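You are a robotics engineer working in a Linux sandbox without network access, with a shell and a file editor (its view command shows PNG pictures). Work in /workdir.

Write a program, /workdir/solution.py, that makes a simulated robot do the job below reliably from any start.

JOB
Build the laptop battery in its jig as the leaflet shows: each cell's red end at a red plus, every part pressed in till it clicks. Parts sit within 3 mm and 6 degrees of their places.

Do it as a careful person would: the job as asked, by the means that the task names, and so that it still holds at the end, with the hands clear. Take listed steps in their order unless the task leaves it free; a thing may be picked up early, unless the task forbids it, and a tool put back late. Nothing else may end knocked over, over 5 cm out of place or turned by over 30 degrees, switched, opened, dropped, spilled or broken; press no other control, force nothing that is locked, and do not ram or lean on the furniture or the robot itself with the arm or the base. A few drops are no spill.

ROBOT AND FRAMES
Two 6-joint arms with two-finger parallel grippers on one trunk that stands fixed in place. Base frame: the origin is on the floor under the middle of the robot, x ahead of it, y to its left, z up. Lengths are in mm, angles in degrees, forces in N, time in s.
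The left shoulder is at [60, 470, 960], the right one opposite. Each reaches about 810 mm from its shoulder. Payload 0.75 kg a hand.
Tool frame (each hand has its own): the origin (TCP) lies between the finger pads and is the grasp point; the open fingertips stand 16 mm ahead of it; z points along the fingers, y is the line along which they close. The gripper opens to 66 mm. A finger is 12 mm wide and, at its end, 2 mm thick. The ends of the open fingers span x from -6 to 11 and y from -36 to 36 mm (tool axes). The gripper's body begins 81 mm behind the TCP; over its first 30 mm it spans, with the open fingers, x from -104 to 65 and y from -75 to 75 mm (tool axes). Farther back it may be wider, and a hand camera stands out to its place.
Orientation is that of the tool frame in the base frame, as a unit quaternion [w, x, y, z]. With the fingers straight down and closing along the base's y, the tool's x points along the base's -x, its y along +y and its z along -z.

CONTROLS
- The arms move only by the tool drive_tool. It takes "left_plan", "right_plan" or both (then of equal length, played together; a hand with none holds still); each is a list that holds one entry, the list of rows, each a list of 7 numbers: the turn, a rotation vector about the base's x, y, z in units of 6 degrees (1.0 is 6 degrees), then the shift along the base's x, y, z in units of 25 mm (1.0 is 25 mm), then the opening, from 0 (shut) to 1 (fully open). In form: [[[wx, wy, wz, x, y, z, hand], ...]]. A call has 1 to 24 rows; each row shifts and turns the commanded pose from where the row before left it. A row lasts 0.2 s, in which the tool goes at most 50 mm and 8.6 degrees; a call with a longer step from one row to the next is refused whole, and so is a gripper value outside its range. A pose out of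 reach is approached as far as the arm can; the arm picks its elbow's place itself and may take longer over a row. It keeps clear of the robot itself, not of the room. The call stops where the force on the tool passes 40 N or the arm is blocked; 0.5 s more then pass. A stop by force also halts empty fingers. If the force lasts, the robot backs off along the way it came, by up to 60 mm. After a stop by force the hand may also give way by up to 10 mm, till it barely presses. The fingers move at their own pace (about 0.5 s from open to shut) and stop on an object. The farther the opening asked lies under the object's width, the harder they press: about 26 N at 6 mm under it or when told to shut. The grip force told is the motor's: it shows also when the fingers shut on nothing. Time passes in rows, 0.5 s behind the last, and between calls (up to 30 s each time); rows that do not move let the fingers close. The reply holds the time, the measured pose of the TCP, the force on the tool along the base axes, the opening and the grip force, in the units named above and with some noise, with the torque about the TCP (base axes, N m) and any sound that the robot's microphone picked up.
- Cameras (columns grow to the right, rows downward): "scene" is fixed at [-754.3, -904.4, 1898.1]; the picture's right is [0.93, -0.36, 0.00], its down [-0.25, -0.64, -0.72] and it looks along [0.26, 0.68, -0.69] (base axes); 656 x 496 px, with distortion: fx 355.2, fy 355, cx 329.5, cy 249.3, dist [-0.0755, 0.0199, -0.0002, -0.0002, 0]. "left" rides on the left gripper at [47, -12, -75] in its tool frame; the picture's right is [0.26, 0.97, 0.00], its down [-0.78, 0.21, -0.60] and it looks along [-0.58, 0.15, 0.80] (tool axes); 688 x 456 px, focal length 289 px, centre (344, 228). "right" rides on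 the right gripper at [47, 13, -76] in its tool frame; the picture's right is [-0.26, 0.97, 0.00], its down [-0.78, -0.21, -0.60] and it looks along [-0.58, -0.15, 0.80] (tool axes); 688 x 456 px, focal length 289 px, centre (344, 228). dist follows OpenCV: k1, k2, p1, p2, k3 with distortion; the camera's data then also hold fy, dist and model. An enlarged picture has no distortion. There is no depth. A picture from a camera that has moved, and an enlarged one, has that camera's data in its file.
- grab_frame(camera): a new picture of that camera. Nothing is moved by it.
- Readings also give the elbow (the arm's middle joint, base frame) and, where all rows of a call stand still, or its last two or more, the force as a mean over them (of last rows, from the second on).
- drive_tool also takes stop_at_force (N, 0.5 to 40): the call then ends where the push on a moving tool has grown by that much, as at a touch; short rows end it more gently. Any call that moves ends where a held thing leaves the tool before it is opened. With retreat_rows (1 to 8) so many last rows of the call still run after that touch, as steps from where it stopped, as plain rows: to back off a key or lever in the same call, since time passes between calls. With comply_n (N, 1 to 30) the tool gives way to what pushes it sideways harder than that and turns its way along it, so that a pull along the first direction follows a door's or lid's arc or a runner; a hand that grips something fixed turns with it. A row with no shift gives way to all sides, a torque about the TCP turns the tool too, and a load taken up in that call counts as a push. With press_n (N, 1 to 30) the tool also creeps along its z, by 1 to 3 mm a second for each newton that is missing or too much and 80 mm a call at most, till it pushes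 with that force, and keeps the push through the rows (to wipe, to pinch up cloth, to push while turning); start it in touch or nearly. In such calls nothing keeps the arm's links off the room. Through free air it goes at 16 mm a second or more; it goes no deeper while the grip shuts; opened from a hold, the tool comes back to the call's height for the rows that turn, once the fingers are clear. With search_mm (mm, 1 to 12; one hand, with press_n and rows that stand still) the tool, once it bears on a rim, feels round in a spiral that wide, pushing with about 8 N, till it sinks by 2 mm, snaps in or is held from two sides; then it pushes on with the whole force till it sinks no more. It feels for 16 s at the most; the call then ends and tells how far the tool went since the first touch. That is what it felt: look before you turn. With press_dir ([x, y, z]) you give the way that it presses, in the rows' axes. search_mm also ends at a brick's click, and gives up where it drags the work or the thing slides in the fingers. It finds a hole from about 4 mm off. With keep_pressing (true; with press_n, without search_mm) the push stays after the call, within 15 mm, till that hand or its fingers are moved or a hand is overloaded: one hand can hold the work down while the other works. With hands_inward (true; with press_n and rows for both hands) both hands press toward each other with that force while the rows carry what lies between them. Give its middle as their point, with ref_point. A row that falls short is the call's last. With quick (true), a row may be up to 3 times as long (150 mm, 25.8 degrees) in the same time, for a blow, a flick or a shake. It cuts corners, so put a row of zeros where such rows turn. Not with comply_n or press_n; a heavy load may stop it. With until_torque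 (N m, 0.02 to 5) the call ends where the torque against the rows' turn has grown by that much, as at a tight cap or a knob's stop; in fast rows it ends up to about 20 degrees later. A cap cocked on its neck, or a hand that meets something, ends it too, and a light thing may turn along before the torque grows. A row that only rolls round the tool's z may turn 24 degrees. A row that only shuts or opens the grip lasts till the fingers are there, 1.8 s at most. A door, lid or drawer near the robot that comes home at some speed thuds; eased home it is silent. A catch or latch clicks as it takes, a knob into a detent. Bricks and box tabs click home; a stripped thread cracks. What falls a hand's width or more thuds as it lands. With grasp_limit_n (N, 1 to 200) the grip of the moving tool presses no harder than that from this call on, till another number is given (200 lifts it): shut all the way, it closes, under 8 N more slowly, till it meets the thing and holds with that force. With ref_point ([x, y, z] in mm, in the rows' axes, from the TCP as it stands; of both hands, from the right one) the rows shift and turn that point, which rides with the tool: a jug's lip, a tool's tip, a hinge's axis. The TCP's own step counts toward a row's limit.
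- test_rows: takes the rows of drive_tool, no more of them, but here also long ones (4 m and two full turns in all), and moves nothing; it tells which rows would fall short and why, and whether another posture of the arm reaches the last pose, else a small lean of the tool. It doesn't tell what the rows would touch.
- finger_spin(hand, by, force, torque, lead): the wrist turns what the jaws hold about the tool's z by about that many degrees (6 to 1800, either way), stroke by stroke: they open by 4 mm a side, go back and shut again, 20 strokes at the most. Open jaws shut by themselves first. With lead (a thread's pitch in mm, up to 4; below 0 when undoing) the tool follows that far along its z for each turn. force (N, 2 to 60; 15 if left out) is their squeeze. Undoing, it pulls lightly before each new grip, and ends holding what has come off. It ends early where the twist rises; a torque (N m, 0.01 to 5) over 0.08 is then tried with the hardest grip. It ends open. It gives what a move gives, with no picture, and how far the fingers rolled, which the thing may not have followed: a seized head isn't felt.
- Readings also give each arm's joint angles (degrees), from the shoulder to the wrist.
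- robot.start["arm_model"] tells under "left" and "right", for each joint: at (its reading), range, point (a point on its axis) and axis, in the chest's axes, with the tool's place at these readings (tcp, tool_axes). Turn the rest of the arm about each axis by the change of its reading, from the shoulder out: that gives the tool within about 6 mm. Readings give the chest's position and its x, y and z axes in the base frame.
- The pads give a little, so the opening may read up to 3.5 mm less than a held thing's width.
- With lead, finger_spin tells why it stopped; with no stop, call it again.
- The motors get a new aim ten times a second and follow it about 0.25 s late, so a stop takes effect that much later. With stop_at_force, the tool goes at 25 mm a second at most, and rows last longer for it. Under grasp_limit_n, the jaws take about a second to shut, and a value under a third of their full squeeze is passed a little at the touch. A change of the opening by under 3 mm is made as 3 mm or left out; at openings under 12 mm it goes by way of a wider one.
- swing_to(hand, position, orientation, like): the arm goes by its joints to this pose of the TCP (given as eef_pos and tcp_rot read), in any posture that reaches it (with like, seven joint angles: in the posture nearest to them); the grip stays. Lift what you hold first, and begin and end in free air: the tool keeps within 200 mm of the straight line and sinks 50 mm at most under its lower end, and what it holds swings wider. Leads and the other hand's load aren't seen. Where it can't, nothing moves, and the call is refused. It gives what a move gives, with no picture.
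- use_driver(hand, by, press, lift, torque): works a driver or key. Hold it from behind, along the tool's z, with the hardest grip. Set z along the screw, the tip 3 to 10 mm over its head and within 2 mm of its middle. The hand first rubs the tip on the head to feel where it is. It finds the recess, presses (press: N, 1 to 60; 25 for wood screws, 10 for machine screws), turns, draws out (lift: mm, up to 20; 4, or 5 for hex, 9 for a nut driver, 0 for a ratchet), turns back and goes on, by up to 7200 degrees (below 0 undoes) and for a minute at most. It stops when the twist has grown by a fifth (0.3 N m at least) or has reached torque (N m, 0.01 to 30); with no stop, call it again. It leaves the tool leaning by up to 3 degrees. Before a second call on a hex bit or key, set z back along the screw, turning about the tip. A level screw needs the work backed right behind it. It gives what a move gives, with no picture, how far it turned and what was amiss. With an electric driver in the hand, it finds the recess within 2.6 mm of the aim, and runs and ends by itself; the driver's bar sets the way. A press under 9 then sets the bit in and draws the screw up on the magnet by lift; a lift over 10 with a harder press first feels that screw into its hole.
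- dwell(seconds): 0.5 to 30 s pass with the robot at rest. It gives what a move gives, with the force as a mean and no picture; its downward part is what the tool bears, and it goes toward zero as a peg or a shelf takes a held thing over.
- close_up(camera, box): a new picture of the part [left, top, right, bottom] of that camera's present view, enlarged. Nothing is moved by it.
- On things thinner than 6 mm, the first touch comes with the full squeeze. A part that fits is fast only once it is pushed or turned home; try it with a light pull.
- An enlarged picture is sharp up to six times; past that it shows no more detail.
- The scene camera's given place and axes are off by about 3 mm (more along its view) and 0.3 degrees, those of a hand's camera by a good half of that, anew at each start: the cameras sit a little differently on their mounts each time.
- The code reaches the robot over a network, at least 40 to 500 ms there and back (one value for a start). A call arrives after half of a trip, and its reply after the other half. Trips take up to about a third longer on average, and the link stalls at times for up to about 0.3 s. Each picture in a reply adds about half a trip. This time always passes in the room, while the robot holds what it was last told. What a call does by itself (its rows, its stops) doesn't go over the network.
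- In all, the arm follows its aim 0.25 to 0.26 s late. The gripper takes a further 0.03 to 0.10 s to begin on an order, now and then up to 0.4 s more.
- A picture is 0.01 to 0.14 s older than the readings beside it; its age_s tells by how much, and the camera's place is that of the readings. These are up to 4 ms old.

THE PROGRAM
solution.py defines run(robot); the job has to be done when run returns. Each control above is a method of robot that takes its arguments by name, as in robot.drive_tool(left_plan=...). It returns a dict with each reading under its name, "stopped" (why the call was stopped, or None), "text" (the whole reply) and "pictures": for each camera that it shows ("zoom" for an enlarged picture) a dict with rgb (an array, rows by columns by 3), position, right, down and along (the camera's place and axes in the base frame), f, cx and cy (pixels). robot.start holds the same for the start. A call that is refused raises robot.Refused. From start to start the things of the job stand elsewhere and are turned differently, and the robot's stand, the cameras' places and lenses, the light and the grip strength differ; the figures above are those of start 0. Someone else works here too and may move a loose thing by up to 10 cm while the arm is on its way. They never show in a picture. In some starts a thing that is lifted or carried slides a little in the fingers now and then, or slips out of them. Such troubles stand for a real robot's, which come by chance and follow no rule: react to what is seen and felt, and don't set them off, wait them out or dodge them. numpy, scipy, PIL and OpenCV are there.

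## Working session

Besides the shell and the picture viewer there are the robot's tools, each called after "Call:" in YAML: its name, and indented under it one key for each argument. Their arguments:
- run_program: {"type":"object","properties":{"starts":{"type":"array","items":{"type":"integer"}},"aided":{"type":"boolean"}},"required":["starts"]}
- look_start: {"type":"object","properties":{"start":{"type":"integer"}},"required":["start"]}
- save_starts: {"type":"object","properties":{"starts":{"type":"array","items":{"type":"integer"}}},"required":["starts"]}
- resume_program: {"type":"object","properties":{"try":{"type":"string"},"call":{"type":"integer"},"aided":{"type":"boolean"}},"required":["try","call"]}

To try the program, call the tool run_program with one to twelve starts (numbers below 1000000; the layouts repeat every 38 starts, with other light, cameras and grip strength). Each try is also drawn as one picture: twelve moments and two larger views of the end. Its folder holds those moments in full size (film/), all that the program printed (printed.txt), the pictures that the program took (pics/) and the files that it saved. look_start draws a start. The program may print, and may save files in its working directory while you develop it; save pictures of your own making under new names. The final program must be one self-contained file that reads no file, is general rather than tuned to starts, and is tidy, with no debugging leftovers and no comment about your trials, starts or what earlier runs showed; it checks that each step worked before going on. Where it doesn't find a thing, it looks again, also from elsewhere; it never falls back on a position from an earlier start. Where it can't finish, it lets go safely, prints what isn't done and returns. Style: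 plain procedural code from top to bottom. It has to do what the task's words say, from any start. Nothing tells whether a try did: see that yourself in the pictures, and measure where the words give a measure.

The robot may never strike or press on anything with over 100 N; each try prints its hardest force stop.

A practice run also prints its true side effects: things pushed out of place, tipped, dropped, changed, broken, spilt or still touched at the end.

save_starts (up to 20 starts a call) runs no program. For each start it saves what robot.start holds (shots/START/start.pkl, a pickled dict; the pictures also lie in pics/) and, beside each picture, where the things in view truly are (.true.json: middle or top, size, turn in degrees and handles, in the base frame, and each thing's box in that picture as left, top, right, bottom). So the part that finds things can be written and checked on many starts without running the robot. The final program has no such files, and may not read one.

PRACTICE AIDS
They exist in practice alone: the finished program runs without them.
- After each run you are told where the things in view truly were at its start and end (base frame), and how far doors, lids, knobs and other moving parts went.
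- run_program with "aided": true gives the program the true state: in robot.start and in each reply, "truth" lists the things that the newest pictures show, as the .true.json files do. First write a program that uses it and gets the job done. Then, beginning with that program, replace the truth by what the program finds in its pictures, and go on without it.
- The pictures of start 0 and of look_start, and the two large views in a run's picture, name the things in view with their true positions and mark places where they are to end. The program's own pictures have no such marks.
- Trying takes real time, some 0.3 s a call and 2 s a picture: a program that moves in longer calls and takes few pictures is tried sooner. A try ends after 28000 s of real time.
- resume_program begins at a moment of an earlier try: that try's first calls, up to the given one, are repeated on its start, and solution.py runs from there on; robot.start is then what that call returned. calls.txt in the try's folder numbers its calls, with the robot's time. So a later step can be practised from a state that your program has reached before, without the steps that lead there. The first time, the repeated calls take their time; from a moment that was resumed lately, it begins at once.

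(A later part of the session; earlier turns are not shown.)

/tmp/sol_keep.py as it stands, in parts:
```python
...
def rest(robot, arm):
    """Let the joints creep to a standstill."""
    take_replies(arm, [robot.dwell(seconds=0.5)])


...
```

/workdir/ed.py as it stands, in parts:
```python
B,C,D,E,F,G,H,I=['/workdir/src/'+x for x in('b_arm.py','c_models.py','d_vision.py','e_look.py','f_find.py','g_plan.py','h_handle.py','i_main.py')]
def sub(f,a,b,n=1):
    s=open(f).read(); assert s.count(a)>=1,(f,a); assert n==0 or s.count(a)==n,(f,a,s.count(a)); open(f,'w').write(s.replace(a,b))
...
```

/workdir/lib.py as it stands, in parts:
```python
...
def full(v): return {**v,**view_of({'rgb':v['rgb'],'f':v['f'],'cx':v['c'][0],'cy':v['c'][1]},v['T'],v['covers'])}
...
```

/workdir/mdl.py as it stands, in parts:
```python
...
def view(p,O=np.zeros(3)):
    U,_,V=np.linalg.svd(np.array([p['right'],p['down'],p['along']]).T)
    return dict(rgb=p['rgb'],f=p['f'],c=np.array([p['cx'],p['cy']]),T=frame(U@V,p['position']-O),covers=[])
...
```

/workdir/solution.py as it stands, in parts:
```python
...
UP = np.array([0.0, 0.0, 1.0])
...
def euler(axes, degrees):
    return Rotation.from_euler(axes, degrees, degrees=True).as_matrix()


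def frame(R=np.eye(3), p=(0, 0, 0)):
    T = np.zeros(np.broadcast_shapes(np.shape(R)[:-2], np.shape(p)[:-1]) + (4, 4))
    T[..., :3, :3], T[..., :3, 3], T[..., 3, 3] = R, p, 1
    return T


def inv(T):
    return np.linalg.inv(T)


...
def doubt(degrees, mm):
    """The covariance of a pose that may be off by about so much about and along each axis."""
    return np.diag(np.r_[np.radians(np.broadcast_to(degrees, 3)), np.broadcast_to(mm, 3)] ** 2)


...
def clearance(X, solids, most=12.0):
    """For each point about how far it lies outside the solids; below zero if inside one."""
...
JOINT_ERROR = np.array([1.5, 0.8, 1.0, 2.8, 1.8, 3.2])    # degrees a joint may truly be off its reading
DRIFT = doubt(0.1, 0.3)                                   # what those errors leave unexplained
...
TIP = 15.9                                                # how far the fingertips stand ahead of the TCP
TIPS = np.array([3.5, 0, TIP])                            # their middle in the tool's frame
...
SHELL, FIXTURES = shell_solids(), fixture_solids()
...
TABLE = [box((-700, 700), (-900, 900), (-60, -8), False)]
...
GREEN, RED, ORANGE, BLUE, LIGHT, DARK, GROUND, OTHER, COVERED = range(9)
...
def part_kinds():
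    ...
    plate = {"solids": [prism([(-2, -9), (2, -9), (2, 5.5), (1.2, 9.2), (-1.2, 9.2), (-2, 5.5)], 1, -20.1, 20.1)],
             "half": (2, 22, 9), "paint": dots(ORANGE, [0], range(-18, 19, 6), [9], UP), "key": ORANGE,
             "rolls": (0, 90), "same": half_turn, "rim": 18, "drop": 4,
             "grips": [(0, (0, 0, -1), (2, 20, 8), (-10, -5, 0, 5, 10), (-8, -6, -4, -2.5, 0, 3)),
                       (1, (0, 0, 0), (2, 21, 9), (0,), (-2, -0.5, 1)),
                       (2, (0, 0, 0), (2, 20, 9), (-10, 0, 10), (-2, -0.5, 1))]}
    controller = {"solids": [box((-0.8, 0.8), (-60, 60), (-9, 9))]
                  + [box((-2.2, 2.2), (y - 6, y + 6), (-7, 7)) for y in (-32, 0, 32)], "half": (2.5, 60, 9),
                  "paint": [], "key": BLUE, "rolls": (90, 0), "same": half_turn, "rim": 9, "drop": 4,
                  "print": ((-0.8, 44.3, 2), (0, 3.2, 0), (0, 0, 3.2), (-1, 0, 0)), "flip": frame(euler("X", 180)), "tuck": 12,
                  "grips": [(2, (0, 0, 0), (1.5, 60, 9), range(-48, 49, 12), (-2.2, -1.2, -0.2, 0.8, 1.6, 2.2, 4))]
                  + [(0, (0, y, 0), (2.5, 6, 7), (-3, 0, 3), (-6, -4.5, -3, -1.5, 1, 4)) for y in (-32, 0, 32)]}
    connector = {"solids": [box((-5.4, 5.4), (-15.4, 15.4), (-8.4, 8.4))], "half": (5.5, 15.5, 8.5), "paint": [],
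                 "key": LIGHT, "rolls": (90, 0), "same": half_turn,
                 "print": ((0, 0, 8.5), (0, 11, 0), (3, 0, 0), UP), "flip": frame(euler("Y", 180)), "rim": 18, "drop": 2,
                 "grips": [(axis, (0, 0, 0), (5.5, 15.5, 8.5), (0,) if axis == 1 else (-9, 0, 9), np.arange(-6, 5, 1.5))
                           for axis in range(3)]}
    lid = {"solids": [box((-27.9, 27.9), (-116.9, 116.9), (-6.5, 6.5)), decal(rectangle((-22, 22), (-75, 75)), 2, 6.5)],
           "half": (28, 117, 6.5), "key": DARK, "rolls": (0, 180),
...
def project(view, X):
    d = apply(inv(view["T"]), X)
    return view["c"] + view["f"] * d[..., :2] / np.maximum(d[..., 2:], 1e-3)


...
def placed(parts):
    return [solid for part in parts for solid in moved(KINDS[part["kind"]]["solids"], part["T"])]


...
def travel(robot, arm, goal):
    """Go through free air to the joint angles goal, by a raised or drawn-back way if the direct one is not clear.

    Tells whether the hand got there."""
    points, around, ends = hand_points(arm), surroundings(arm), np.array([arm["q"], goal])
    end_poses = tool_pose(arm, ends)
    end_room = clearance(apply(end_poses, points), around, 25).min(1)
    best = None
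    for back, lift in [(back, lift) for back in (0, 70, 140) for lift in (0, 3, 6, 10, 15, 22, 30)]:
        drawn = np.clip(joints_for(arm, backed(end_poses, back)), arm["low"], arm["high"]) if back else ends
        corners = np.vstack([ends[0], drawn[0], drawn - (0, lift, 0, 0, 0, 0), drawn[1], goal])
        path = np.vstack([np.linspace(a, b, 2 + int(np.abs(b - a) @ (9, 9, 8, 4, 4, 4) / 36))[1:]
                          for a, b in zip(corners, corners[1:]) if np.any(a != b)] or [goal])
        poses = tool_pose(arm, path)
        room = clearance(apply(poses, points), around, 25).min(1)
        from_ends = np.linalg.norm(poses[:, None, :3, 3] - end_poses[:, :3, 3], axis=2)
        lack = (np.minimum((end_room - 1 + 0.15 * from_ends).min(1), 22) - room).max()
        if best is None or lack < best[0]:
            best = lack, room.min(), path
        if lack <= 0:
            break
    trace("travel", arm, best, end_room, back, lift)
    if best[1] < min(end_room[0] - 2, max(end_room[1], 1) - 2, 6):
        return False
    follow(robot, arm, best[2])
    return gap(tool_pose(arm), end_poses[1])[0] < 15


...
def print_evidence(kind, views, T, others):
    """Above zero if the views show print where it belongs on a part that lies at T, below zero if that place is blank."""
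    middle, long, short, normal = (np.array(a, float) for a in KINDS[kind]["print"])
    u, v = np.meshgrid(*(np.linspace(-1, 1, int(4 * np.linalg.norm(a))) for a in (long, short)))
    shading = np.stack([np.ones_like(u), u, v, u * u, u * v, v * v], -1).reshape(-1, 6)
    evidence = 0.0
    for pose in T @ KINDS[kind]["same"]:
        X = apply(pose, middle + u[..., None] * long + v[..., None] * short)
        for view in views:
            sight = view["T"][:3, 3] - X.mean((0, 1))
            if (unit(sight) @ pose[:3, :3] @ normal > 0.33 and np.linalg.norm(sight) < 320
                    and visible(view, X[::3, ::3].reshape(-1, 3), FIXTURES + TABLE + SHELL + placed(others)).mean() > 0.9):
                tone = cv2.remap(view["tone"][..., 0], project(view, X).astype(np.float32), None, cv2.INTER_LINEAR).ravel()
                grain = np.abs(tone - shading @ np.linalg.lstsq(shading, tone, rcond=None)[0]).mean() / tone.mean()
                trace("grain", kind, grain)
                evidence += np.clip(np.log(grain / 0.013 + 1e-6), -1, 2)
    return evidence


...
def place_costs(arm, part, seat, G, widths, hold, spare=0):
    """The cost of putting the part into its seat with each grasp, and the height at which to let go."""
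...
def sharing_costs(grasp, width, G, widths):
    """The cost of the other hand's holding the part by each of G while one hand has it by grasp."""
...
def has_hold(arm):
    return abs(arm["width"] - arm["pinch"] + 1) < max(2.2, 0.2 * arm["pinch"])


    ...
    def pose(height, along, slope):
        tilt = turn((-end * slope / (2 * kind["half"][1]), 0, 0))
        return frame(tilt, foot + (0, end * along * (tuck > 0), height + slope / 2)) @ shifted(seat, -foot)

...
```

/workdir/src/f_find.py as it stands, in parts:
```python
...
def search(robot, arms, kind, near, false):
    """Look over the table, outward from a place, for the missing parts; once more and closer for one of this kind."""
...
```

```bash
cd /workdir && cat src/h_handle.py; cat xc.py; cat sm.sh; cat /tmp/st.py
```

```text
# ---------------------------------------------------------------- taking, passing and seating a part

# Ways in which a part may have slid in the fingers: from which grasp, degrees, mm, draws to search, handicap.
CARRIED = (("first_grasp", (2, 3, 1.5), (1, 0.4, 0.7), 600, 0), ("grasp", (3, 12, 3), (4, 0.6, 4), 900, 0.11),
           ("grasp", (4, 30, 4), (10, 0.8, 10), 4000, 0.18))
LOWERED = (("grasp", 0.4, 0.25, 0, 0), ("grasp", (1, 14, 1), 0.4, 1500, 0.16))


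def has_hold(arm):
    return abs(arm["width"] - arm["pinch"] + 1) < max(2.2, 0.2 * arm["pinch"])


def shut_on(robot, arm, part, hold):
    """Shut the fingers on a part, which the hold's grasp centres between them. Tells whether they have it."""
    set_fingers(robot, arm, 0)
    arm["pinch"] = hold["width"]
    if not has_hold(arm):
        return False
    meant, grasp = inv(hold["grasp"]), inv(tool_pose(arm)) @ part["T"]
    slip = numbers_of(grasp @ inv(meant)) * (0, 1, 0, 1, 0, 1)
    arm["holds"], arm["grasp"] = part, pose_of(slip) @ meant
    arm["grasp"][[0, 2], 3] = grasp[[0, 2], 3]
    arm["first_grasp"], arm["drifts"] = arm["grasp"], []
    part["cov"], part["pushed"] = None, False
    return True


def let_go(robot, arm, way):
    """Open the fingers a little and draw the hand away by this much."""
    arm["holds"] = None
    set_fingers(robot, arm, arm["width"] + 4)
    move(robot, arm, shifted(tool_pose(arm), way), 8)


def put_down(robot, arm, margin=25.0):
    """Lay what the hand holds on a free place of the board, feeling its way down from this much above it."""
    R = (euler("Z", np.arange(0, 360, 30)[:, None])[:, None] @ DOWN @ euler("Y", np.arange(-60, 61, 15)[:, None]))
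    T = frame(R.reshape(-1, 3, 3))
    load, points = skin(load_solids(arm), 9), hand_points(arm)
    lowest, middle = apply(T, points)[..., 2].min(1), apply(T, arm["grasp"][:3, 3])
    T[:, :3, 3] = np.c_[-middle[:, :2], 1 - lowest]
    fall = middle[:, 2] - lowest
    spots = [(x, y, 0) for x in (-70, 0, 100, 140) for y in range(-280, 281, 40)]
    T = np.vstack([shifted(T, spot) for spot in spots])
    cost = posture_cost(arm, T, margin * UP) + np.tile(fall, len(spots)) / 4 + gap(tool_pose(arm), T)[0] / 200
    park(robot, arm["other"])
    around = surroundings(arm)[2:]
    free = (T[i] for i in best_few(cost, 1500)
            if clearance(apply(T[i], load), around, 20).min() > 15 and clearance(apply(T[i], points), around).min() > 6)
    for goal in itertools.islice(free, 8):
        if travel(robot, arm, joints_for(arm, shifted(goal, margin * UP))):
            break
    else:
        goal = shifted(tool_pose(arm), (1 - apply(tool_pose(arm), points)[:, 2].min()) * UP)
    for _ in range(3):
        if not move(robot, arm, goal, 6, stop_at_force=15):
            break
    trace("put down", tool_pose(arm)[:3, 3], goal[:3, 3])
    let_go(robot, arm, 30 * UP)


def check_hold(robot, arm, slides=CARRIED):
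    """See how the part sits in the fingers. Tells the view, or None if the hand no longer has the part.

    The more it would have to have slid since it was taken, the better the picture must bear that out."""
    part, view, best, paints = arm["holds"], look(robot, arm), None, []
    if arm["width"] < 2 * KINDS[part["kind"]]["half"].min() - 6:
        arm["holds"] = None
        return None
    for start, degrees, mm, tries, handicap in slides:
        to_part = inv(arm[start]) @ frame(p=TIPS - 3 * UP)
        R, A = to_part[:3, :3], np.eye(6)
        A[:3, :3], A[3:, 3:], A[3:, :3] = R, R, np.cross(to_part[:3, 3], R.T).T
        cov = A @ doubt(degrees, mm) @ A.T
        found = fit_part(part["kind"], [view], tool_pose(arm) @ arm[start], cov, others(arm, part), tries)
        trace("held", arm, view, found, start)
        paints.append(found["paint"])
        score = (found["share"] * found["seen"] + 8) / (found["seen"] + 20) - handicap - found["surprise"] / 100
        if found["paint"] > (-0.25 if found["share"] > 0.9 and found["seen"] > 60 else 0) and score > (best[0] if best else 0.5 if has_hold(arm) else 0.56):
            best = score, found["T"], start
        if best and best[0] > 0.7:
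            break
    if best:
        arm["grasp"] = inv(tool_pose(arm)) @ best[1]
        arm["first_grasp"] = arm[best[2]]
        arm["pinch"] = arm["pinch"] if has_hold(arm) else arm["width"] + 1
        carry(arm)
        return view
    if has_hold(arm) and (arm["width"] > 1.5 or paints[0] > 0):
        return view
    if arm["width"] > 1.5:
        put_down(robot, arm, 25 + KINDS[part["kind"]]["half"][1])
    arm["holds"] = None
    return None


def lifted(arm, pose):
    """The tool's pose with the part just off the ground, and clear of the board's near edge, over which it could roll."""
    inward = shifted(pose, (25, 0, 28))
    way = apply(between(pose, inward, (0.25, 0.5, 0.75, 1)), hand_points(arm))
    at_edge = abs(arm["holds"]["T"][0, 3] + 100) < 14
    return inward if at_edge and clearance(way, scenery(arm)[2:]).min() > 3 else shifted(pose, 28 * UP)


def pick(robot, arm, part, hold):
    """Take a lying part. Tells whether the hand has it afterwards."""
    cov, part["cov"] = part["cov"], None
    park(robot, arm["other"])
    set_fingers(robot, arm, hold["opening"])
    if not travel(robot, arm, joints_for(arm, backed(part["T"] @ hold["grasp"], 35))):
        return False
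    view = look(robot, arm)
    found = fit_part(part["kind"], [view], part["T"], cov + doubt(0.6, 0.7), others(arm, part))
    trace("pick", arm, view, found, part)
    if found["seen"] > 20 and (found["share"] < 0.5 or found["paint"] < 0 or found["surprise"] > 20):
        return False
    part["T"] = found["T"]
    goal = part["T"] @ hold["grasp"]
    move(robot, arm, backed(goal, 22))
    play = settle(robot, arm, backed(goal, 8), goal, 0.9)
    thin = hand_room(goal[None], hold["opening"], scenery(arm)[:2])[0] < 1.6
    swing(robot, arm, joints_for(arm, shifted(goal, -1.5 * thin * UP)), play)
    if not shut_on(robot, arm, part, hold):
        trace("missed", arm["width"])
        set_fingers(robot, arm, max(hold["opening"], arm["width"] + 5))
        move(robot, arm, backed(goal, 35), 10)
        return False
    move(robot, arm, lifted(arm, goal), 8)
    return check_hold(robot, arm) is not None


def hand_over(robot, giver, hold):
    """Pass the part to the other hand. Tells whether that hand has it afterwards."""
    taker, part = giver["other"], giver["holds"]
    park(robot, taker)
    arrived = travel(robot, giver, joints_for(giver, hold["meeting"] @ inv(giver["grasp"])))
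    if not check_hold(robot, giver) or not arrived:
        return False
    set_fingers(robot, taker, hold["width"] + 12)
    if not travel(robot, taker, joints_for(taker, backed(part["T"] @ hold["grasp"], 55))):
        return False
    seen = part["T"]
    for mm in (25, 20):
        view = look(robot, taker)
        found = fit_part(part["kind"], [view], part["T"], doubt(1.5, 1.5), others(taker, part))
        trace("offer", taker, view, found, part)
        seen = found["T"] if found["share"] > 0.55 else seen
        move(robot, taker, backed(seen @ hold["grasp"], mm))
    goal = seen @ hold["grasp"]
    play = settle(robot, taker, backed(goal, 10), goal, 1.0)
    swing(robot, taker, joints_for(taker, goal), play)
    part["T"] = seen
    leaver = giver if has_hold(giver) and shut_on(robot, taker, part, hold) else taker
    leaver["holds"] = None
    set_fingers(robot, leaver, max(leaver["width"], hold["width"] * (leaver is taker)) + 13)
    move(robot, leaver, backed(tool_pose(leaver), 55), 10)
    park(robot, leaver)
    return check_hold(robot, leaver["other"]) is not None and leaver is giver


def shell_pose(arm, view):
    """The shell has a little play in its jig: where this view shows it."""
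    covered = {**view, "covers": view["covers"] + FIXTURES[1:] + placed(arm["parts"])}
    found = fit(SHELL, [covered], np.eye(4), doubt((0.05, 0.05, 0.3), (0.7, 0.7, 0.1)), 0)
    trace("shell", found)
    return found["T"] if found["share"] > 0.55 and found["seen"] > 60 else np.eye(4)


def push_home(robot, arm, q, play, most):
    """Push down harder and harder until it clicks, then ease off. Tells whether it clicked under the push."""
    clicks = arm["clicks"]
    for force in np.arange(5, most + 1, 4.5):
        stopped = swing(robot, arm, q, play + pushing(arm, q, force))
        trace("push", arm, force)
        if stopped or arm["clicks"] > clicks or arm["force"][2] > 33:
            break
    clicked = arm["clicks"] > clicks
    swing(robot, arm, q, play)
    return clicked


def way_in(arm, seat, drop):
    """The held part's poses on its way into a seat. One that fits closely is set against its stop with one end first."""
    kind = KINDS[arm["holds"]["kind"]]
    rim, tuck, foot = kind["rim"], kind.get("tuck", 0), seat[:3, 3] - kind["half"][2] * UP
    end = -np.sign(foot[1]) if abs(foot[1]) > 50 else np.copysign(1, (seat @ inv(arm["grasp"]))[1, 3] - foot[1])

    def pose(height, along, slope):
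        tilt = turn((-end * slope / (2 * kind["half"][1]), 0, 0))
        return frame(tilt, foot + (0, end * along * (tuck > 0), height + slope / 2)) @ shifted(seat, -foot)

    middle = pose(rim - 2 - tuck / 2, 1.8, tuck / 2) if tuck else pose((rim + drop) / 2, 0, 0)
    return np.array([pose(rim + 12, -3.5, tuck), pose(rim + 2, -3.5, tuck), middle, pose(drop - 1.5 * (drop == 0), 0.5, 0)])


def insert(robot, arm, seat, aside):
    """Lower the held part into its seat and let go. Tells whether it went in; if not, it is kept in the hand.

    The aim makes up for what the hand drifted sideways when it lowered this part before."""
    part, kind, clicks = arm["holds"], KINDS[arm["holds"]["kind"]], arm["clicks"]
    park(robot, arm["other"])
    _, seat, drop = placing(arm, seat)
    arrived = travel(robot, arm, joints_for(arm, way_in(arm, seat, drop)[0] @ inv(arm["grasp"])))
    view = check_hold(robot, arm)
    if not view or not arrived:
        return False
    if part["proof"] < 1.5 and part["proof"] + way_round(part, [view], others(arm, part)) < -0.5:
        trace("turned round in hand")
        arm["grasp"] = arm["first_grasp"] = arm["grasp"] @ kind["flip"]
        part["proof"] = np.inf
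        carry(arm)
        return False
    cost, seat, drop = placing(arm, seat)
    if not np.isfinite(cost):
        return False
    seat = shell_pose(arm, view) @ seat
    aim = shifted(seat, np.r_[aside, 0] - np.sum(arm["drifts"], 0) / (len(arm["drifts"]) + 1))
    above, ready, midway, bottom = way_in(arm, aim, drop) @ inv(arm["grasp"])
    move(robot, arm, above, 10)
    play = settle(robot, arm, ready, midway, 0.5, kind["half"][1])
    swing(robot, arm, joints_for(arm, midway), play)
    trace("lower", arm, midway, seat)
    arm["drifts"].append((part["T"] - midway @ arm["grasp"])[:3, 3] * (1, "tuck" not in kind, 0))
    swing(robot, arm, joints_for(arm, bottom), play)
    trace("lower", arm, bottom, seat)
    rest(robot, arm)
    if arm["clicks"] == clicks:
        if not check_hold(robot, arm, LOWERED):
            move(robot, arm, above, 8)
            return False
        off = min(misfit(part, shifted(seat, height * UP)) for height in (drop, kind.get("proud", 0)))
        trace("in", off)
        if drop == 0 and off < 5:
            part["pushed"] = push_home(robot, arm, joints_for(arm, shifted(bottom, 1.5 * UP)), play, 24)
        if off > 3.5 and arm["clicks"] == clicks:
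            move(robot, arm, shifted(tool_pose(arm), (above[2, 3] - tool_pose(arm)[2, 3]) * UP), 6)
            return False
    let_go(robot, arm, 25 * UP)
    part["T"] = seat
    return True


# ---------------------------------------------------------------- pressing and sliding with the fingertips

PLACES = np.array([0, -0.35, 0.35, -0.7, 0.7])            # where along a part they may touch it


def fingertip_poses(part, spots):
    """For each spot the poses, leaning every way and square to a part, in which the fingertips' lowest edge is there."""
    heading = euler("Z", np.degrees(np.arctan2(-part["T"][0, 1], part["T"][1, 1])))
    leans = [(a, b) for a in range(-50, 51, 10) for b in range(-50, 51, 10)]
    R = (heading @ euler("XY", leans)[:, None] @ euler("Z", np.arange(0, 360, 90)[:, None]) @ DOWN).reshape(-1, 3, 3)
    lowest = TIPS + np.outer(np.clip(-R[:, 2, 0] * 40, -5, 5), (1, 0, 0))
    return np.array([frame(R, spot - (R @ lowest[..., None])[..., 0]) for spot in spots])


def touch(robot, arms, T, cost, is_clear):
    """Bring the shut fingers of either hand down to the cheapest of these poses that is clear.

    Tells the arm, the tool's pose and the joints' play, or None if none can be reached."""
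    costs = np.array([cost + 4 * (1 + T[:, 2, 2]) + posture_cost(arm, T, 20 * UP)
                      + np.abs(joints_for(arm, T) - arm["q"]).sum(1) / 150 for arm in arms])
    choices = ((arms[k // len(T)], T[k % len(T)]) for k in best_few(costs.ravel(), 200))
    arm, goal = next((choice for choice in choices if is_clear(*choice)), (None, None))
    if not arm:
        return None
    park(robot, arm["other"])
    set_fingers(robot, arm, 0)
    if not travel(robot, arm, joints_for(arm, shifted(goal, 20 * UP))):
        return None
    look(robot, arm)
    play = settle(robot, arm, shifted(goal, 5 * UP), goal, 0.7)
    swing(robot, arm, joints_for(arm, goal), play)
    trace("touch", arm, apply(goal, TIPS))
    return arm, goal, play


def press(robot, arms, part, along, most):
    """Press a part that lies in its seat, about so far along it, until it clicks."""
    half, P = KINDS[part["kind"]]["half"], part["T"]
    T = fingertip_poses(part, apply(P, np.outer(PLACES, (0, half[1], 0))) + half[2] * UP)
    slant, lengthwise = np.abs(T[..., 2, 0]), np.abs(T[..., :3, 0] @ P[:3, 1])
    cost = 8 * np.abs(PLACES - along)[:, None] + slant + 3 * (half[0] < 12) * (slant + lengthwise)
    clicks, around = clicks_heard(arms), scenery(arms[0], part)
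    touching = touch(robot, arms, T.reshape(-1, 4, 4), cost.ravel(),
                     lambda _, pose: hand_room(shifted(pose, UP)[None], 0, around)[0] > 0.3)
    part["cov"] = None
    if touching:
        arm, goal, play = touching
        if clicks_heard(arms) == clicks:
            push_home(robot, arm, joints_for(arm, goal), play, most)
        move(robot, arm, shifted(goal, 25 * UP), 10)


def pushed(part, point, shift):
    """The poses that a lying part goes through while it is pushed along the table at a point of its own."""
    poses, spread = [part["T"]], KINDS[part["kind"]]["half"][1] ** 2 / 3
    step = 5 * unit(shift)
    for _ in range(round(np.linalg.norm(shift) / 5)):
        T = poses[-1]
        swerve = np.cross(UP, T[:3, :3] @ point)
        spin = swerve @ step / (spread + swerve @ swerve)
        poses.append(frame(turn(spin * UP) @ T[:3, :3], T[:3, 3] + step - spin * swerve))
    return np.array(poses[1:])


def pulls(arms, part, seat):
    """The ways to draw a part sideways to a free place, the best first: where it is hooked, the shift, and its pose then."""
    P, kind, around = part["T"], KINDS[part["kind"]], scenery(arms[0], part)[2:]
    half, body, found = kind["half"], skin(kind["solids"], 12), []
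    room = min(clearance(apply(P, body), around).min() - 0.5, 8)
    ways = [way for way in np.outer((1, -1), unit(np.cross(UP, P[:3, 1]))) if way[0] < 0.3]
    for way, along, far in itertools.product(ways, PLACES, (25, 50, 75)):
        point = np.array([0, along * half[1], 0]) - half[0] * way @ P[:3, :3]
        poses = pushed(part, point, far * way)
        if clearance(apply(poses, body), around).min() >= room:
            part["T"] = poses[-1]
            reach = min(reach_to(arm, apply(poses[-1], (0, s * half[1] / 2, 0))) for arm in arms for s in (-1, 1))
            cost = min(plan(arms, part, seat, (), 0)[0], 4) + reach / 40 + abs(along)
            found.append((cost, apply(P, point), far * way, poses[-1]))
            part["T"] = P
    return [pull[1:] for pull in sorted(found, key=lambda pull: pull[0])]


def draw_nearer(robot, arms, part, seat):
    """Hook the fingertips behind a part that is out of reach and draw it nearer. Tells whether that could be tried."""
    around, height = scenery(arms[0], part), min(KINDS[part["kind"]]["half"][2] - 1, 5)
    part["cov"] = None
    for point, shift, result in pulls(arms, part, seat):
        way, rise = unit(shift), max(ground_level(point + shift) + height + 2 - point[2], 0)
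        T = fingertip_poses(part, [point - back * way - 2 * UP for back in (16, 23, 30)]).reshape(-1, 4, 4)

        def path_from(pose):
            steps = np.arange(5, (point + shift - apply(pose, TIPS)) @ way - 4, 5)
            return shifted(pose, np.outer(steps, way) + np.outer(np.minimum(steps / 25, 1), rise * UP))

        def is_clear(arm, pose):
            return (hand_room(pose[None], 0, placed([part]))[0] > 2
                    and np.isfinite(strain(arm, joints_for(arm, path_from(pose)))).all()
                    and hand_room(np.array([pose, *path_from(pose)]), 0, around).min() > 0.3)

        touching = touch(robot, arms, T, 2 * np.abs(T[:, :3, 1] @ way), is_clear)
        trace("draw", point, shift, touching is not None)
        if touching:
            arm, goal, _ = touching
            for stretch in np.array_split(joints_for(arm, path_from(goal)), 3):
                follow(robot, arm, stretch)
            part["T"] = result
            trace("drawn", result[:3, 3], apply(tool_pose(arm), TIPS), apply(path_from(goal)[-1], TIPS), arm["force"])
            move(robot, arm, shifted(tool_pose(arm), 30 * UP - 8 * way), 10)
            return True
    return False


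import pickle,time
R_=[None]
def say(*a): print(*a,file=open('trace.txt','a'))
def deg(T): return numbers_of(T)*np.r_[[57.3]*3,1,1,1]
def fs(f): return 'share %.2f seen %d sur %.1f'%(f['share'],f['seen'],f['surprise'])+(' paint %.2f/%.2f'%(f['paint'],f['shown']) if 'paint' in f else '')
def tip(arm): return apply(tool_pose(arm),TIPS)
def desc(l):
    G=l['grasp']; return '%s w%.0f tip%s a%s'%(l['arm']['hand'][0],l['width'],np.round(apply(G,TIPS)).astype(int).tolist(),np.round(G[:3,2],1).tolist())+(' @%s'%np.round(l['meeting'][:3,3]).astype(int).tolist() if 'meeting' in l else '')
def trace(tag,*a):
    robot=R_[0]; n=robot.n
    if tag in('look','jig') and a[2]:
        arm,view,found=a; bad=not(found["seen"] > 40 and found["share"] > 0.5 and found["surprise"] < 45)
        say(n,'      ',tag,arm['hand'][0],np.round(arm['q']),fs(found),deg(found['T']),'BADLOOK' if bad else '')
        if bad: keep('badlook',arm,view)
    elif tag=='replies':
        for r in a[1]:
            h=[l for l in r['text'].split('\n') if l.startswith('heard')]
            if h or r['stopped']: say(n,'  !!',h,r['stopped'],a[0]['hand'],tip(a[0]),a[0]['force'])
    elif tag=='refused': say(n,'       refused',a[1])
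    elif tag=='mount': say(n,'       mount',a[0]['hand'],fs(a[1]),deg(a[1]['T']))
    elif tag=='travel':
        if a[1][0]>0: say(n,'   TRAVEL lack %.1f room %.1f'%a[1][:2],a[2],a[0]['hand'])
    elif tag=='settle': say(n,'       settle',a[0]*np.r_[[57.3]*3,1,1,1])
    elif tag=='plan': say(n,'PLAN',a[0]['kind'],a[0]['T'][:3,3],'%.1f'%a[1][0],' | '.join(map(desc,a[1][1])))
    elif tag=='held':
        arm,view,f,start=a; k=arm['holds']['kind']; g=inv(tool_pose(arm))@f['T']
        say(n,'   held',start,fs(f),'w',arm['width'],'d',deg(g@inv(arm['first_grasp']))[:3],g[:3,3]-arm['first_grasp'][:3,3],'at',f['T'][:3,3],true(k,f['T'][:3,3])); keep('held',arm,view,kind=k,P=f['T'])
    elif tag=='pick':
        arm,view,f,p=a; say(n,'   pick',fs(f),f['T'][:3,3],true(p['kind'],f['T'][:3,3])); keep('pick',arm,view,kind=p['kind'],P=f['T'])
    elif tag=='offer':
        arm,view,f,p=a; say(n,'   offer',fs(f),deg(inv(p['T'])@f['T']),f['T'][:3,3],true(p['kind'],f['T'][:3,3])); keep('offer',arm,view,kind=p['kind'],P=f['T'])
    elif tag=='shell': say(n,'       shell',fs(a[0]),deg(a[0]['T']))
    elif tag=='push': say(n,'     push',a[1],'tip',tip(a[0]),'F',a[0]['force'])
    elif tag=='touch': say(n,'     touch',a[1],'tip',tip(a[0]),'F',a[0]['force'])
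    elif tag=='lower':
        arm,T,seat=a; rel=lambda P:deg(frame(p=-seat[:3,3])@P@frame(seat[:3,:3].T))
        say(n,'     lower want',rel(T@arm['grasp'])[[0,4,5]],'is',rel(arm['holds']['T']),'F',arm['force'])
    elif tag=='spot':
        if a[2]: say(n,'       spot',a[0],a[1],fs(a[2]),a[2]['T'][:3,3])
    elif tag=='grain': pass
    elif tag=='gone': say(n,'   GONE',a[0]['kind'],a[0]['T'][:3,3],a[1])
    elif tag=='search': say(n,'   search',a[1] and a[1]['T'][:3,3],'left',a[2],missing(a[0]['parts'])); keep('search',a[0],a[1])
    elif tag=='seen':
        arm,view,f,p=a; say(n,'   seen',p['kind'],fs(f),deg(f['T']),true(p['kind'],f['T'][:3,3])); keep('seen',arm,view,kind=p['kind'],P=f['T'])
    elif tag=='=========': say(n,tag,*a,'cpu %.0f'%time.process_time(),'t',robot.t)
    else: say(n,tag,*a)
def keep(tag,arm,v,**more):
    if v and v.get('kept',{}).get('logged')!=tag:
        v['kept']['logged']=tag
        pickle.dump((tag,R_[0].n,arm['hand'],{**{k:v[k] for k in('f','c','T','covers','q')},'gains':arm['gains'],'png':cv2.imencode('.png',v['rgb'])[1],**more}),open('log.pkl','ab'))
NAME={'cell':'battery cell','plate':'contact plate','controller':'controller board','connector':'battery connector','lid':'battery lid'}
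class Spy:
    def __init__(s,r):
        s.r=r; s.start=r.start; s.Refused=r.Refused; s.n=0; s.t=0; s.truth=r.start.get('truth',[]); R_[0]=s
        sh=[t['centre'] for t in s.truth if t['name']=='battery shell']; s.O=np.array(sh[0])-[9,0,10] if sh else None
        np.set_printoptions(suppress=True,precision=2,linewidth=200)
    def __getattr__(s,k):
        def f(**kw):
            s.n+=1; r=getattr(s.r,k)(**kw); s.t=r.get('time_s',s.t)
            if r.get('truth'): s.truth=r['truth']
            return r
        return f
def true(kind,P):
    robot=R_[0]; c=[t for t in robot.truth if t['name']==NAME[kind]]
    if not c or robot.O is None: return ''
    t=min(c,key=lambda t:np.linalg.norm(np.array(t['centre'])-robot.O-P)); return 'true %s %s/%s'%((np.array(t['centre'])-robot.O).astype(int).tolist(),t['yaw'],t.get('tilt'))
run_=run
def run(robot):
    import os; say({k:v for k,v in os.environ.items() if 'THREADS' in k},cv2.getNumThreads())
    run_(Spy(robot))
#!/bin/bash
# anomalies in a run's trace
for d in runs/$1*; do echo "#### $d snaps $(grep -c snap $d/trace.txt) | $(cat $d/printed.txt | tr '\n' ' ') | $(grep 'seen lid' $d/trace.txt | tail -n 1 | sed 's/.*true/true/') | calls/step $(grep ===== $d/trace.txt | awk '{printf "%d ", $1-p; p=$1}')"; grep -E "!!|GONE|missed|put down|draw |turned round|BADLOOK|^[0-9]+ in [3-9]" $d/trace.txt | grep -v "\['heard: snap'\] None" | sed 's/; the commanded pose is now the measured one//' | cut -c1-${2:-150}; done
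import re,glob,sys,numpy as np
rows=[]
for f in sorted(glob.glob('runs/%s*/trace.txt'%sys.argv[1])):
    L=open(f).read().split('\n'); kind=None; low=[]; sett=[]
    for i,l in enumerate(L):
        if ' PLAN ' in l: kind=l.split()[2]; low=[]; sett=[]
        if ' settle ' in l: sett.append([float(x) for x in re.findall(r'-?\d+\.?\d*',l.split('settle')[1])])
        if ' lower want' in l:
            n=[float(x) for x in re.findall(r'-?\d+\.?\d*',l.split('want')[1])]; low.append(n)
            if len(low)==2:
                nxt=' '.join(L[i+1:i+12]); m=re.search(r'\d+ in ([\d.]+)',nxt); off=float(m.group(1)) if m else -1
                a,b=low
                print(f.split('/')[1][4:],'%-10s'%kind,'n',len(sett),'set',np.round(sett[-1][3:5],1),'mid dx %.1f dy %.1f dz %.1f'%(a[6],a[7]-a[1],a[8]-a[2]),'end dx %.1f dy %.1f dz %.1f'%(b[6],b[7]-b[1],b[8]-b[2]),'off %.1f'%off,'FAIL' if off>3.5 else '')
```

```bash
cd /workdir && cp -r src src_bak6 && cat ed.py && awk 'length>120 {print FILENAME": "FNR": "length": "$0}' src/*.py; ./sm.sh 040_start133
```

```text
B,C,D,E,F,G,H,I=['/workdir/src/'+x for x in('b_arm.py','c_models.py','d_vision.py','e_look.py','f_find.py','g_plan.py','h_handle.py','i_main.py')]
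def sub(f,a,b,n=1):
    s=open(f).read(); assert s.count(a)>=1,(f,a); assert n==0 or s.count(a)==n,(f,a,s.count(a)); open(f,'w').write(s.replace(a,b))
def cut(f,a,b,new):
    s=open(f).read(); i=s.index(a); j=s.index(b,i) if b else len(s); open(f,'w').write(s[:i]+new+s[j:])
src/b_arm.py: 30: 126:     errors[:6, :6], errors[6:12, 6:12], errors[12:, 12:] = doubt((0.6, 0.6, 8), (60, 60, 6)), np.diag(JOINT_ERROR ** 2), DRIFT
src/c_models.py: 89: 125:             "key": GREEN, "rolls": (0,), "same": euler("Y", np.arange(0, 360, 15)[:, None]), "rim": 18, "drop": 7, "tuck": 8,
src/c_models.py: 100: 127:                   "print": ((-0.8, 44.3, 2), (0, 3.2, 0), (0, 0, 3.2), (-1, 0, 0)), "flip": frame(euler("X", 180)), "tuck": 12,
src/c_models.py: 105: 121:                  "print": ((0, 0, 8.5), (0, 11, 0), (3, 0, 0), UP), "flip": frame(euler("Y", 180)), "rim": 18, "drop": 2,
src/c_models.py: 113: 122:            "print": ((-15.5, 45, 6.5), (0, 22, 0), (2.5, 0, 0), UP), "flip": frame(euler("Z", 180)), "rim": 10, "drop": 3,
src/f_find.py: 98: 122:     near = [s for s in around if np.abs(s["corners"].mean(0) - T[:3, 3]).max() < np.ptp(s["corners"], axis=0).max() + 140]
src/f_find.py: 103: 124:     found["good"] = found["paint"] > 0.4 and found["share"] > (0.72 if kind == "connector" else 0.55) and found["seen"] > 20
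src/f_find.py: 126: 122:     """Above zero if the views show print where it belongs on a part that lies at T, below zero if that place is blank."""
src/f_find.py: 136: 123:                     and visible(view, X[::3, ::3].reshape(-1, 3), FIXTURES + TABLE + SHELL + placed(others)).mean() > 0.9):
src/f_find.py: 137: 123:                 tone = cv2.remap(view["tone"][..., 0], project(view, X).astype(np.float32), None, cv2.INTER_LINEAR).ravel()
src/f_find.py: 212: 121:             if found["good"] and found["shown"] > 0.8 and clearance(core, FIXTURES[1:] + known).min() > 0.4 * half.min():
src/f_find.py: 270: 122:     """Look at a part closely from several sides to learn just how it lies. If it is not there, strike it off the list."""
src/g_plan.py: 10: 123:     """How poor these grasps are: by little of the pads on the part, far from its middle, or with the camera at its end."""
src/g_plan.py: 30: 126:             G = np.vstack([frame(R, np.add(middle, (0, y, 0)) + R @ (depth * UP - TIPS)) for y in places for depth in depths])
src/g_plan.py: 61: 142:     X = np.array([(x, 0, TIP) for x in (-1.5, 3.5, 8.6)] * 2) + np.outer(np.repeat((-1, 1), 3), (0, 1, 0)) * (openings[:, None, None] / 2 + 1)
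src/g_plan.py: 109: 122:         total = np.where(room > 0.3, cost[i] + np.clip(1 - room / 1.5, 0, 1) + 0.25 * height + 0.4 * (height > 0), np.inf)
src/g_plan.py: 196: 121:                 total[i] = cost + ends[other["hand"]][i] + sharing_costs(first["grasp"], first["width"], G[i], widths[i])
src/g_plan.py: 220: 122:     cost, heights = place_costs(arm, arm["holds"], seat, same @ inv(arm["grasp"]), np.full(len(same), arm["pinch"]), 0, 2)
src/h_handle.py: 81: 156:         if found["paint"] > (-0.25 if found["share"] > 0.9 and found["seen"] > 60 else 0) and score > (best[0] if best else 0.5 if has_hold(arm) else 0.56):
src/h_handle.py: 100: 122:     """The tool's pose with the part just off the ground, and clear of the board's near edge, over which it could roll."""
src/h_handle.py: 185: 121:     """The held part's poses on its way into a seat. One that fits closely is set against its stop with one end first."""
src/h_handle.py: 195: 124:     return np.array([pose(rim + 12, -3.5, tuck), pose(rim + 2, -3.5, tuck), middle, pose(drop - 1.5 * (drop == 0), 0.5, 0)])
src/h_handle.py: 251: 121:     """For each spot the poses, leaning every way and square to a part, in which the fingertips' lowest edge is there."""
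src/h_handle.py: 310: 125:     """The ways to draw a part sideways to a free place, the best first: where it is hooked, the shift, and its pose then."""
#### runs/040_start133 snaps 11 | The battery is built.  | true [0, 0, 19] -90.0/0 | calls/step 115 100 38 46 62 59 67 63 62 65 82 
120        look r [ 30.  27. 115.  39.  57. 121.] share 1.00 seen 23 sur 0.3 [ 0.01 -0.01  0.01  0.1   0.15 -0.04] BADLOOK
170 in 4.0491608456422465
187 in 5.029770010193874
```

```bash
cd /workdir && cat > /tmp/tidy.py <<'EOF'
from ed import *
sub(B,'''    errors[:6, :6], errors[6:12, 6:12], errors[12:, 12:] = doubt((0.6, 0.6, 8), (60, 60, 6)), np.diag(JOINT_ERROR ** 2), DRIFT
''','''    errors[:6, :6] = doubt((0.6, 0.6, 8), (60, 60, 6))
    errors[6:12, 6:12], errors[12:, 12:] = np.diag(JOINT_ERROR ** 2), DRIFT
''')
sub(C,'''            "key": GREEN, "rolls": (0,), "same": euler("Y", np.arange(0, 360, 15)[:, None]), "rim": 18, "drop": 7, "tuck": 8,
''','''            "key": GREEN, "rolls": (0,), "same": euler("Y", np.arange(0, 360, 15)[:, None]),
            "rim": 18, "drop": 7, "tuck": 8,
''')
sub(C,'''"same": half_turn, "rim": 9, "drop": 4,
                  "print": ((-0.8, 44.3, 2), (0, 3.2, 0), (0, 0, 3.2), (-1, 0, 0)), "flip": frame(euler("X", 180)), "tuck": 12,
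''','''"same": half_turn, "rim": 9, "drop": 4, "tuck": 12,
                  "print": ((-0.8, 44.3, 2), (0, 3.2, 0), (0, 0, 3.2), (-1, 0, 0)), "flip": frame(euler("X", 180)),
''')
sub(C,'''"rolls": (90, 0), "same": half_turn,
                 "print": ((0, 0, 8.5), (0, 11, 0), (3, 0, 0), UP), "flip": frame(euler("Y", 180)), "rim": 18, "drop": 2,
''','''"rolls": (90, 0), "same": half_turn, "rim": 18, "drop": 2,
                 "print": ((0, 0, 8.5), (0, 11, 0), (3, 0, 0), UP), "flip": frame(euler("Y", 180)),
''')
sub(C,'''"flip": frame(euler("Z", 180)), "rim": 10, "drop": 3,
           "proud": 2,
''','''"flip": frame(euler("Z", 180)),
           "rim": 10, "drop": 3, "proud": 2,
''')
sub(F,'''    near = [s for s in around if np.abs(s["corners"].mean(0) - T[:3, 3]).max() < np.ptp(s["corners"], axis=0).max() + 140]
''','''    near = [s for s in around
            if np.abs(s["corners"].mean(0) - T[:3, 3]).max() < np.ptp(s["corners"], axis=0).max() + 140]
''')
sub(F,'''    found["good"] = found["paint"] > 0.4 and found["share"] > (0.72 if kind == "connector" else 0.55) and found["seen"] > 20
''','''    enough = 0.72 if kind == "connector" else 0.55
    found["good"] = found["paint"] > 0.4 and found["share"] > enough and found["seen"] > 20
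''')
sub(F,'''"""Above zero if the views show print where it belongs on a part that lies at T, below zero if that place is blank."""''',
'''"""Above zero if the views show print where it belongs on a part that lies at T, below zero if it is blank there."""''')
sub(F,'''    evidence = 0.0
''','''    around, evidence = FIXTURES + TABLE + SHELL + placed(others), 0.0
''')
sub(F,'''FIXTURES + TABLE + SHELL + placed(others)).mean() > 0.9):
                tone = cv2.remap(view["tone"][..., 0], project(view, X).astype(np.float32), None, cv2.INTER_LINEAR).ravel()
''','''around).mean() > 0.9):
                uv = project(view, X).astype(np.float32)
                tone = cv2.remap(view["tone"][..., 0], uv, None, cv2.INTER_LINEAR).ravel()
''')
sub(F,'''            if found["good"] and found["shown"] > 0.8 and clearance(core, FIXTURES[1:] + known).min() > 0.4 * half.min():
''','''            free = clearance(core, FIXTURES[1:] + known).min() > 0.4 * half.min()
            if found["good"] and found["shown"] > 0.8 and free:
''')
sub(F,'''"""Look at a part closely from several sides to learn just how it lies. If it is not there, strike it off the list."""''',
'''"""Look at a part closely from several sides to learn just how it lies. One that is not there leaves the list."""''')
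sub(G,'''"""How poor these grasps are: by little of the pads on the part, far from its middle, or with the camera at its end."""''',
'''"""How poor these grasps are: little of the pads on the part, far from its middle, or the camera at its end."""''')
sub(G,'''            G = np.vstack([frame(R, np.add(middle, (0, y, 0)) + R @ (depth * UP - TIPS)) for y in places for depth in depths])
''','''            G = np.vstack([frame(R, np.add(middle, (0, y, 0)) + R @ (depth * UP - TIPS))
                           for y in places for depth in depths])
''')
sub(G,'''    X = np.array([(x, 0, TIP) for x in (-1.5, 3.5, 8.6)] * 2) + np.outer(np.repeat((-1, 1), 3), (0, 1, 0)) * (openings[:, None, None] / 2 + 1)
''','''    sides = np.outer(np.repeat((-1, 1), 3), (0, 1, 0))
    X = np.array([(x, 0, TIP) for x in (-1.5, 3.5, 8.6)] * 2) + sides * (openings[:, None, None] / 2 + 1)
''')
sub(G,'''        total = np.where(room > 0.3, cost[i] + np.clip(1 - room / 1.5, 0, 1) + 0.25 * height + 0.4 * (height > 0), np.inf)
''','''        total = cost[i] + np.clip(1 - room / 1.5, 0, 1) + 0.25 * height + 0.4 * (height > 0)
        total[room <= 0.3] = np.inf
''')
sub(G,'''                total[i] = cost + ends[other["hand"]][i] + sharing_costs(first["grasp"], first["width"], G[i], widths[i])
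''','''                sharing = sharing_costs(first["grasp"], first["width"], G[i], widths[i])
                total[i] = cost + ends[other["hand"]][i] + sharing
''')
sub(G,'''    cost, heights = place_costs(arm, arm["holds"], seat, same @ inv(arm["grasp"]), np.full(len(same), arm["pinch"]), 0, 2)
''','''    G, widths = same @ inv(arm["grasp"]), np.full(len(same), arm["pinch"])
    cost, heights = place_costs(arm, arm["holds"], seat, G, widths, 0, 2)
''')
sub(H,'''        if found["paint"] > (-0.25 if found["share"] > 0.9 and found["seen"] > 60 else 0) and score > (best[0] if best else 0.5 if has_hold(arm) else 0.56):
''','''        coloured = found["paint"] > (-0.25 if found["share"] > 0.9 and found["seen"] > 60 else 0)
        if coloured and score > (best[0] if best else 0.5 if has_hold(arm) else 0.56):
''')
sub(H,'''"""The tool's pose with the part just off the ground, and clear of the board's near edge, over which it could roll."""''',
'''"""The tool's pose with the part just off the ground, and clear of the board's near edge, where it could fall."""''')
sub(H,'''"""The held part's poses on its way into a seat. One that fits closely is set against its stop with one end first."""''',
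'''"""The held part's poses on its way into a seat. One that fits closely is set against its stop one end first."""''')
sub(H,'''    return np.array([pose(rim + 12, -3.5, tuck), pose(rim + 2, -3.5, tuck), middle, pose(drop - 1.5 * (drop == 0), 0.5, 0)])
''','''    bottom = pose(drop - 1.5 * (drop == 0), 0.5, 0)
    return np.array([pose(rim + 12, -3.5, tuck), pose(rim + 2, -3.5, tuck), middle, bottom])
''')
sub(H,'''"""For each spot the poses, leaning every way and square to a part, in which the fingertips' lowest edge is there."""''',
'''"""For each spot the poses, leaning every way and square to a part, that put the fingertips' lowest edge there."""''')
sub(H,'''"""The ways to draw a part sideways to a free place, the best first: where it is hooked, the shift, and its pose then."""''',
'''"""The ways to draw a part sideways to a free place, best first: where it is hooked, the shift, its pose then."""''')
sub(E,'''    for back, lift in [(back, lift) for back in (0, 70, 140) for lift in (0, 3, 6, 10, 15, 22, 30)]:''',
'''    for back, lift in itertools.product((0, 70, 140), (0, 3, 6, 10, 15, 22, 30)):''')
EOF
PYTHONPATH=/workdir python /tmp/tidy.py && awk 'length>120 {print FILENAME": "FNR": "length": "$0}' src/*.py
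cat > final.sh <<'EOF'
#!/bin/bash
# the finished program: the sources without their trace lines
cat src/*.py | grep -vE '^\s*trace\(' > solution.py && python -c "import ast;ast.parse(open('solution.py').read())" && grep -c trace solution.py
EOF
chmod +x final.sh; ./final.sh
cat > /tmp/unused.py <<'EOF'
import ast,builtins
t=ast.parse(open('/workdir/solution.py').read())
top=set()
for n in t.body:
    if isinstance(n,ast.FunctionDef): top.add(n.name)
    elif isinstance(n,(ast.Import,ast.ImportFrom)): top|={a.asname or a.name for a in n.names}
    else: top|={x.id for x in ast.walk(n) if isinstance(x,ast.Name) and isinstance(x.ctx,ast.Store)}
loads={x.id for x in ast.walk(t) if isinstance(x,ast.Name) and isinstance(x.ctx,ast.Load)}
print('unused top',top-loads)
for f in t.body:
    if isinstance(f,ast.FunctionDef):
        st={x.id for x in ast.walk(f) if isinstance(x,ast.Name) and isinstance(x.ctx,ast.Store)}|{a.arg for g in ast.walk(f) if isinstance(g,(ast.FunctionDef,ast.Lambda)) for a in g.args.args+([g.args.kwarg] if g.args.kwarg else [])}|{g.name for g in ast.walk(f) if isinstance(g,ast.FunctionDef) and g is not f}|{g.name for g in ast.walk(f) if isinstance(g,ast.ExceptHandler) and g.name}
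        ld={x.id for x in ast.walk(f) if isinstance(x,ast.Name) and isinstance(x.ctx,ast.Load)}
        u=st-ld-{'_'}; un=ld-st-top-set(dir(builtins)); sh=(st&top)
        if u or un or sh: print(f.name,'unused',u,'undefined',un,'shadows',sh)
EOF
python /tmp/unused.py
```

```text
1
unused top {'run'}
rectangle unused set() undefined set() shadows {'y', 'x'}
box unused set() undefined set() shadows {'y', 'z', 'x'}
backward unused set() undefined set() shadows {'y', 'z', 'x'}
shell_solids unused set() undefined set() shadows {'y', 'x'}
fixture_solids unused set() undefined set() shadows {'y', 'x'}
finger_solids unused set() undefined set() shadows {'y'}
dots unused set() undefined set() shadows {'y', 'z', 'x'}
halo unused set() undefined set() shadows {'y', 'z', 'x'}
part_kinds unused set() undefined set() shadows {'z', 'x', 'y'}
on_level unused set() undefined set() shadows {'z'}
scatter_search unused set() undefined set() shadows {'pick', 'sway'}
fit unused set() undefined set() shadows {'placed'}
sway unused set() undefined set() shadows {'others'}
balance unused set() undefined set() shadows {'y', 'x'}
get_bearings unused set() undefined set() shadows {'y', 'x'}
rest_poses unused set() undefined set() shadows {'y', 'x'}
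fit_part unused set() undefined set() shadows {'others'}
identify unused set() undefined set() shadows {'others'}
print_evidence unused set() undefined set() shadows {'others'}
way_round unused set() undefined set() shadows {'rest'}
in_zone unused set() undefined set() shadows {'y', 'x'}
search unused set() undefined set() shadows {'y', 'x'}
inspect unused set() undefined set() shadows {'rest'}
grasps_of unused set() undefined set() shadows {'y'}
tips_free unused set() undefined set() shadows {'x'}
meeting unused set() undefined set() shadows {'z', 'x', 'y'}
put_down unused set() undefined set() shadows {'y', 'x'}
```

```bash
cd /workdir && cat > /tmp/tidy2.py <<'EOF'
from ed import *
import re
def rename(f,func,old,new):
    s=open(f).read(); i=s.index('def %s('%func); m=re.search(r'\n\n\n',s[i:]); j=i+m.start() if m else len(s)
    body=s[i:j]; head,sep,rest=body.partition('(')
    out=[]
    for line in rest.split('\n'):
        out.append(line if '"""' in line else re.sub(r'\b%s\b(?!\()'%old,new,line))
    open(f,'w').write(s[:i]+head+sep+'\n'.join(out)+s[j:])
rename(D,'scatter_search','pick','some'); rename(D,'scatter_search','sway','wander'); rename(D,'fit','placed','posed')
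rename(E,'sway','others','nudged')
for fn in('fit_part','identify','print_evidence'): rename(F,fn,'others','beside')
for fn in('way_round','inspect'): rename(F,fn,'rest','beside')
EOF
PYTHONPATH=/workdir python /tmp/tidy2.py && awk 'length>120 {print FILENAME": "FNR": "length": "$0}' src/*.py; diff src_bak6/d_vision.py src/d_vision.py; diff src_bak6/e_look.py src/e_look.py; grep -n beside src/f_find.py; ./final.sh; python /tmp/unused.py | grep -vE "shadows \{('[xyz]',? ?)+\}"
```

```text
98,100c98,100
<         pick = rng.permutation(len(X))[:300 // len(views)]
<         if len(pick) > 8:
<             normal = edge_normals(view, X[pick], along[pick])[1]
---
>         some = rng.permutation(len(X))[:300 // len(views)]
>         if len(some) > 8:
>             normal = edge_normals(view, X[some], along[some])[1]
102,103c102,103
<             sway = np.linalg.norm(pixels(view, X[pick], spread) - pixels(view, X[pick], parents), axis=0).mean()
<             sets.append((view, X[pick], way, edge_distances(view), sway))
---
>             wander = np.linalg.norm(pixels(view, X[some], spread) - pixels(view, X[some], parents), axis=0).mean()
>             sets.append((view, X[some], way, edge_distances(view), wander))
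108c108
<         for view, X, way, distance, sway in sets:
---
>         for view, X, way, distance, wander in sets:
113c113
<             width = max(1.2, 0.3 * share * sway)
---
>             width = max(1.2, 0.3 * share * wander)
134c134
<         placed, rows = moved(solids, pose_of(d)), []
---
>         posed, rows = moved(solids, pose_of(d)), []
136c136
<             X, along = edge_points(placed, view, 5.0)
---
>             X, along = edge_points(posed, view, 5.0)
59c59
<     for back, lift in [(back, lift) for back in (0, 70, 140) for lift in (0, 3, 6, 10, 15, 22, 30)]:
---
>     for back, lift in itertools.product((0, 70, 140), (0, 3, 6, 10, 15, 22, 30)):
130,131c130,131
<     others = camera_pose(arm, errors=arm["errors"] + 1e-4 * np.eye(18))
<     return numbers_of(camera_pose(arm) @ inv(others)).T / 1e-4
---
>     nudged = camera_pose(arm, errors=arm["errors"] + 1e-4 * np.eye(18))
>     return numbers_of(camera_pose(arm) @ inv(nudged)).T / 1e-4
95:def fit_part(kind, views, T, cov, beside=(), tries=600):
97:    around = FIXTURES + SHELL + placed(beside)
113:def identify(kind, views, spot, beside):
115:    raised = clearance(np.array([(*spot[:2], 4)]), OUTLINE + placed(beside))[0] < 4
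122:            found = fit_part(kind, views, T, doubt((4, 9, 4), 2.5), beside)
123:            fits.append(fit_part(kind, views, found["T"], doubt((4, 9, 4), 2.5), beside))
127:def print_evidence(kind, views, T, beside):
132:    around, evidence = FIXTURES + TABLE + SHELL + placed(beside), 0.0
147:def way_round(part, views, beside):
152:    return np.subtract(*(print_evidence(part["kind"], views, T, beside) for T in (part["T"], part["T"] @ kind["flip"])))
276:    views, beside, length = [], others(arm, part), kind["half"][1]
285:        found = fit_part(name, views[-3:], part["T"], doubt(3, 2), beside)
287:            anew = identify(name, views[-3:], part["T"][:3, 3], beside)
290:        if not found["good"] or clearance(found["T"][:3, 3], placed(beside)) < 0:
295:        part["proof"] = way_round(part, views, beside)
1
unused top {'run'}
```

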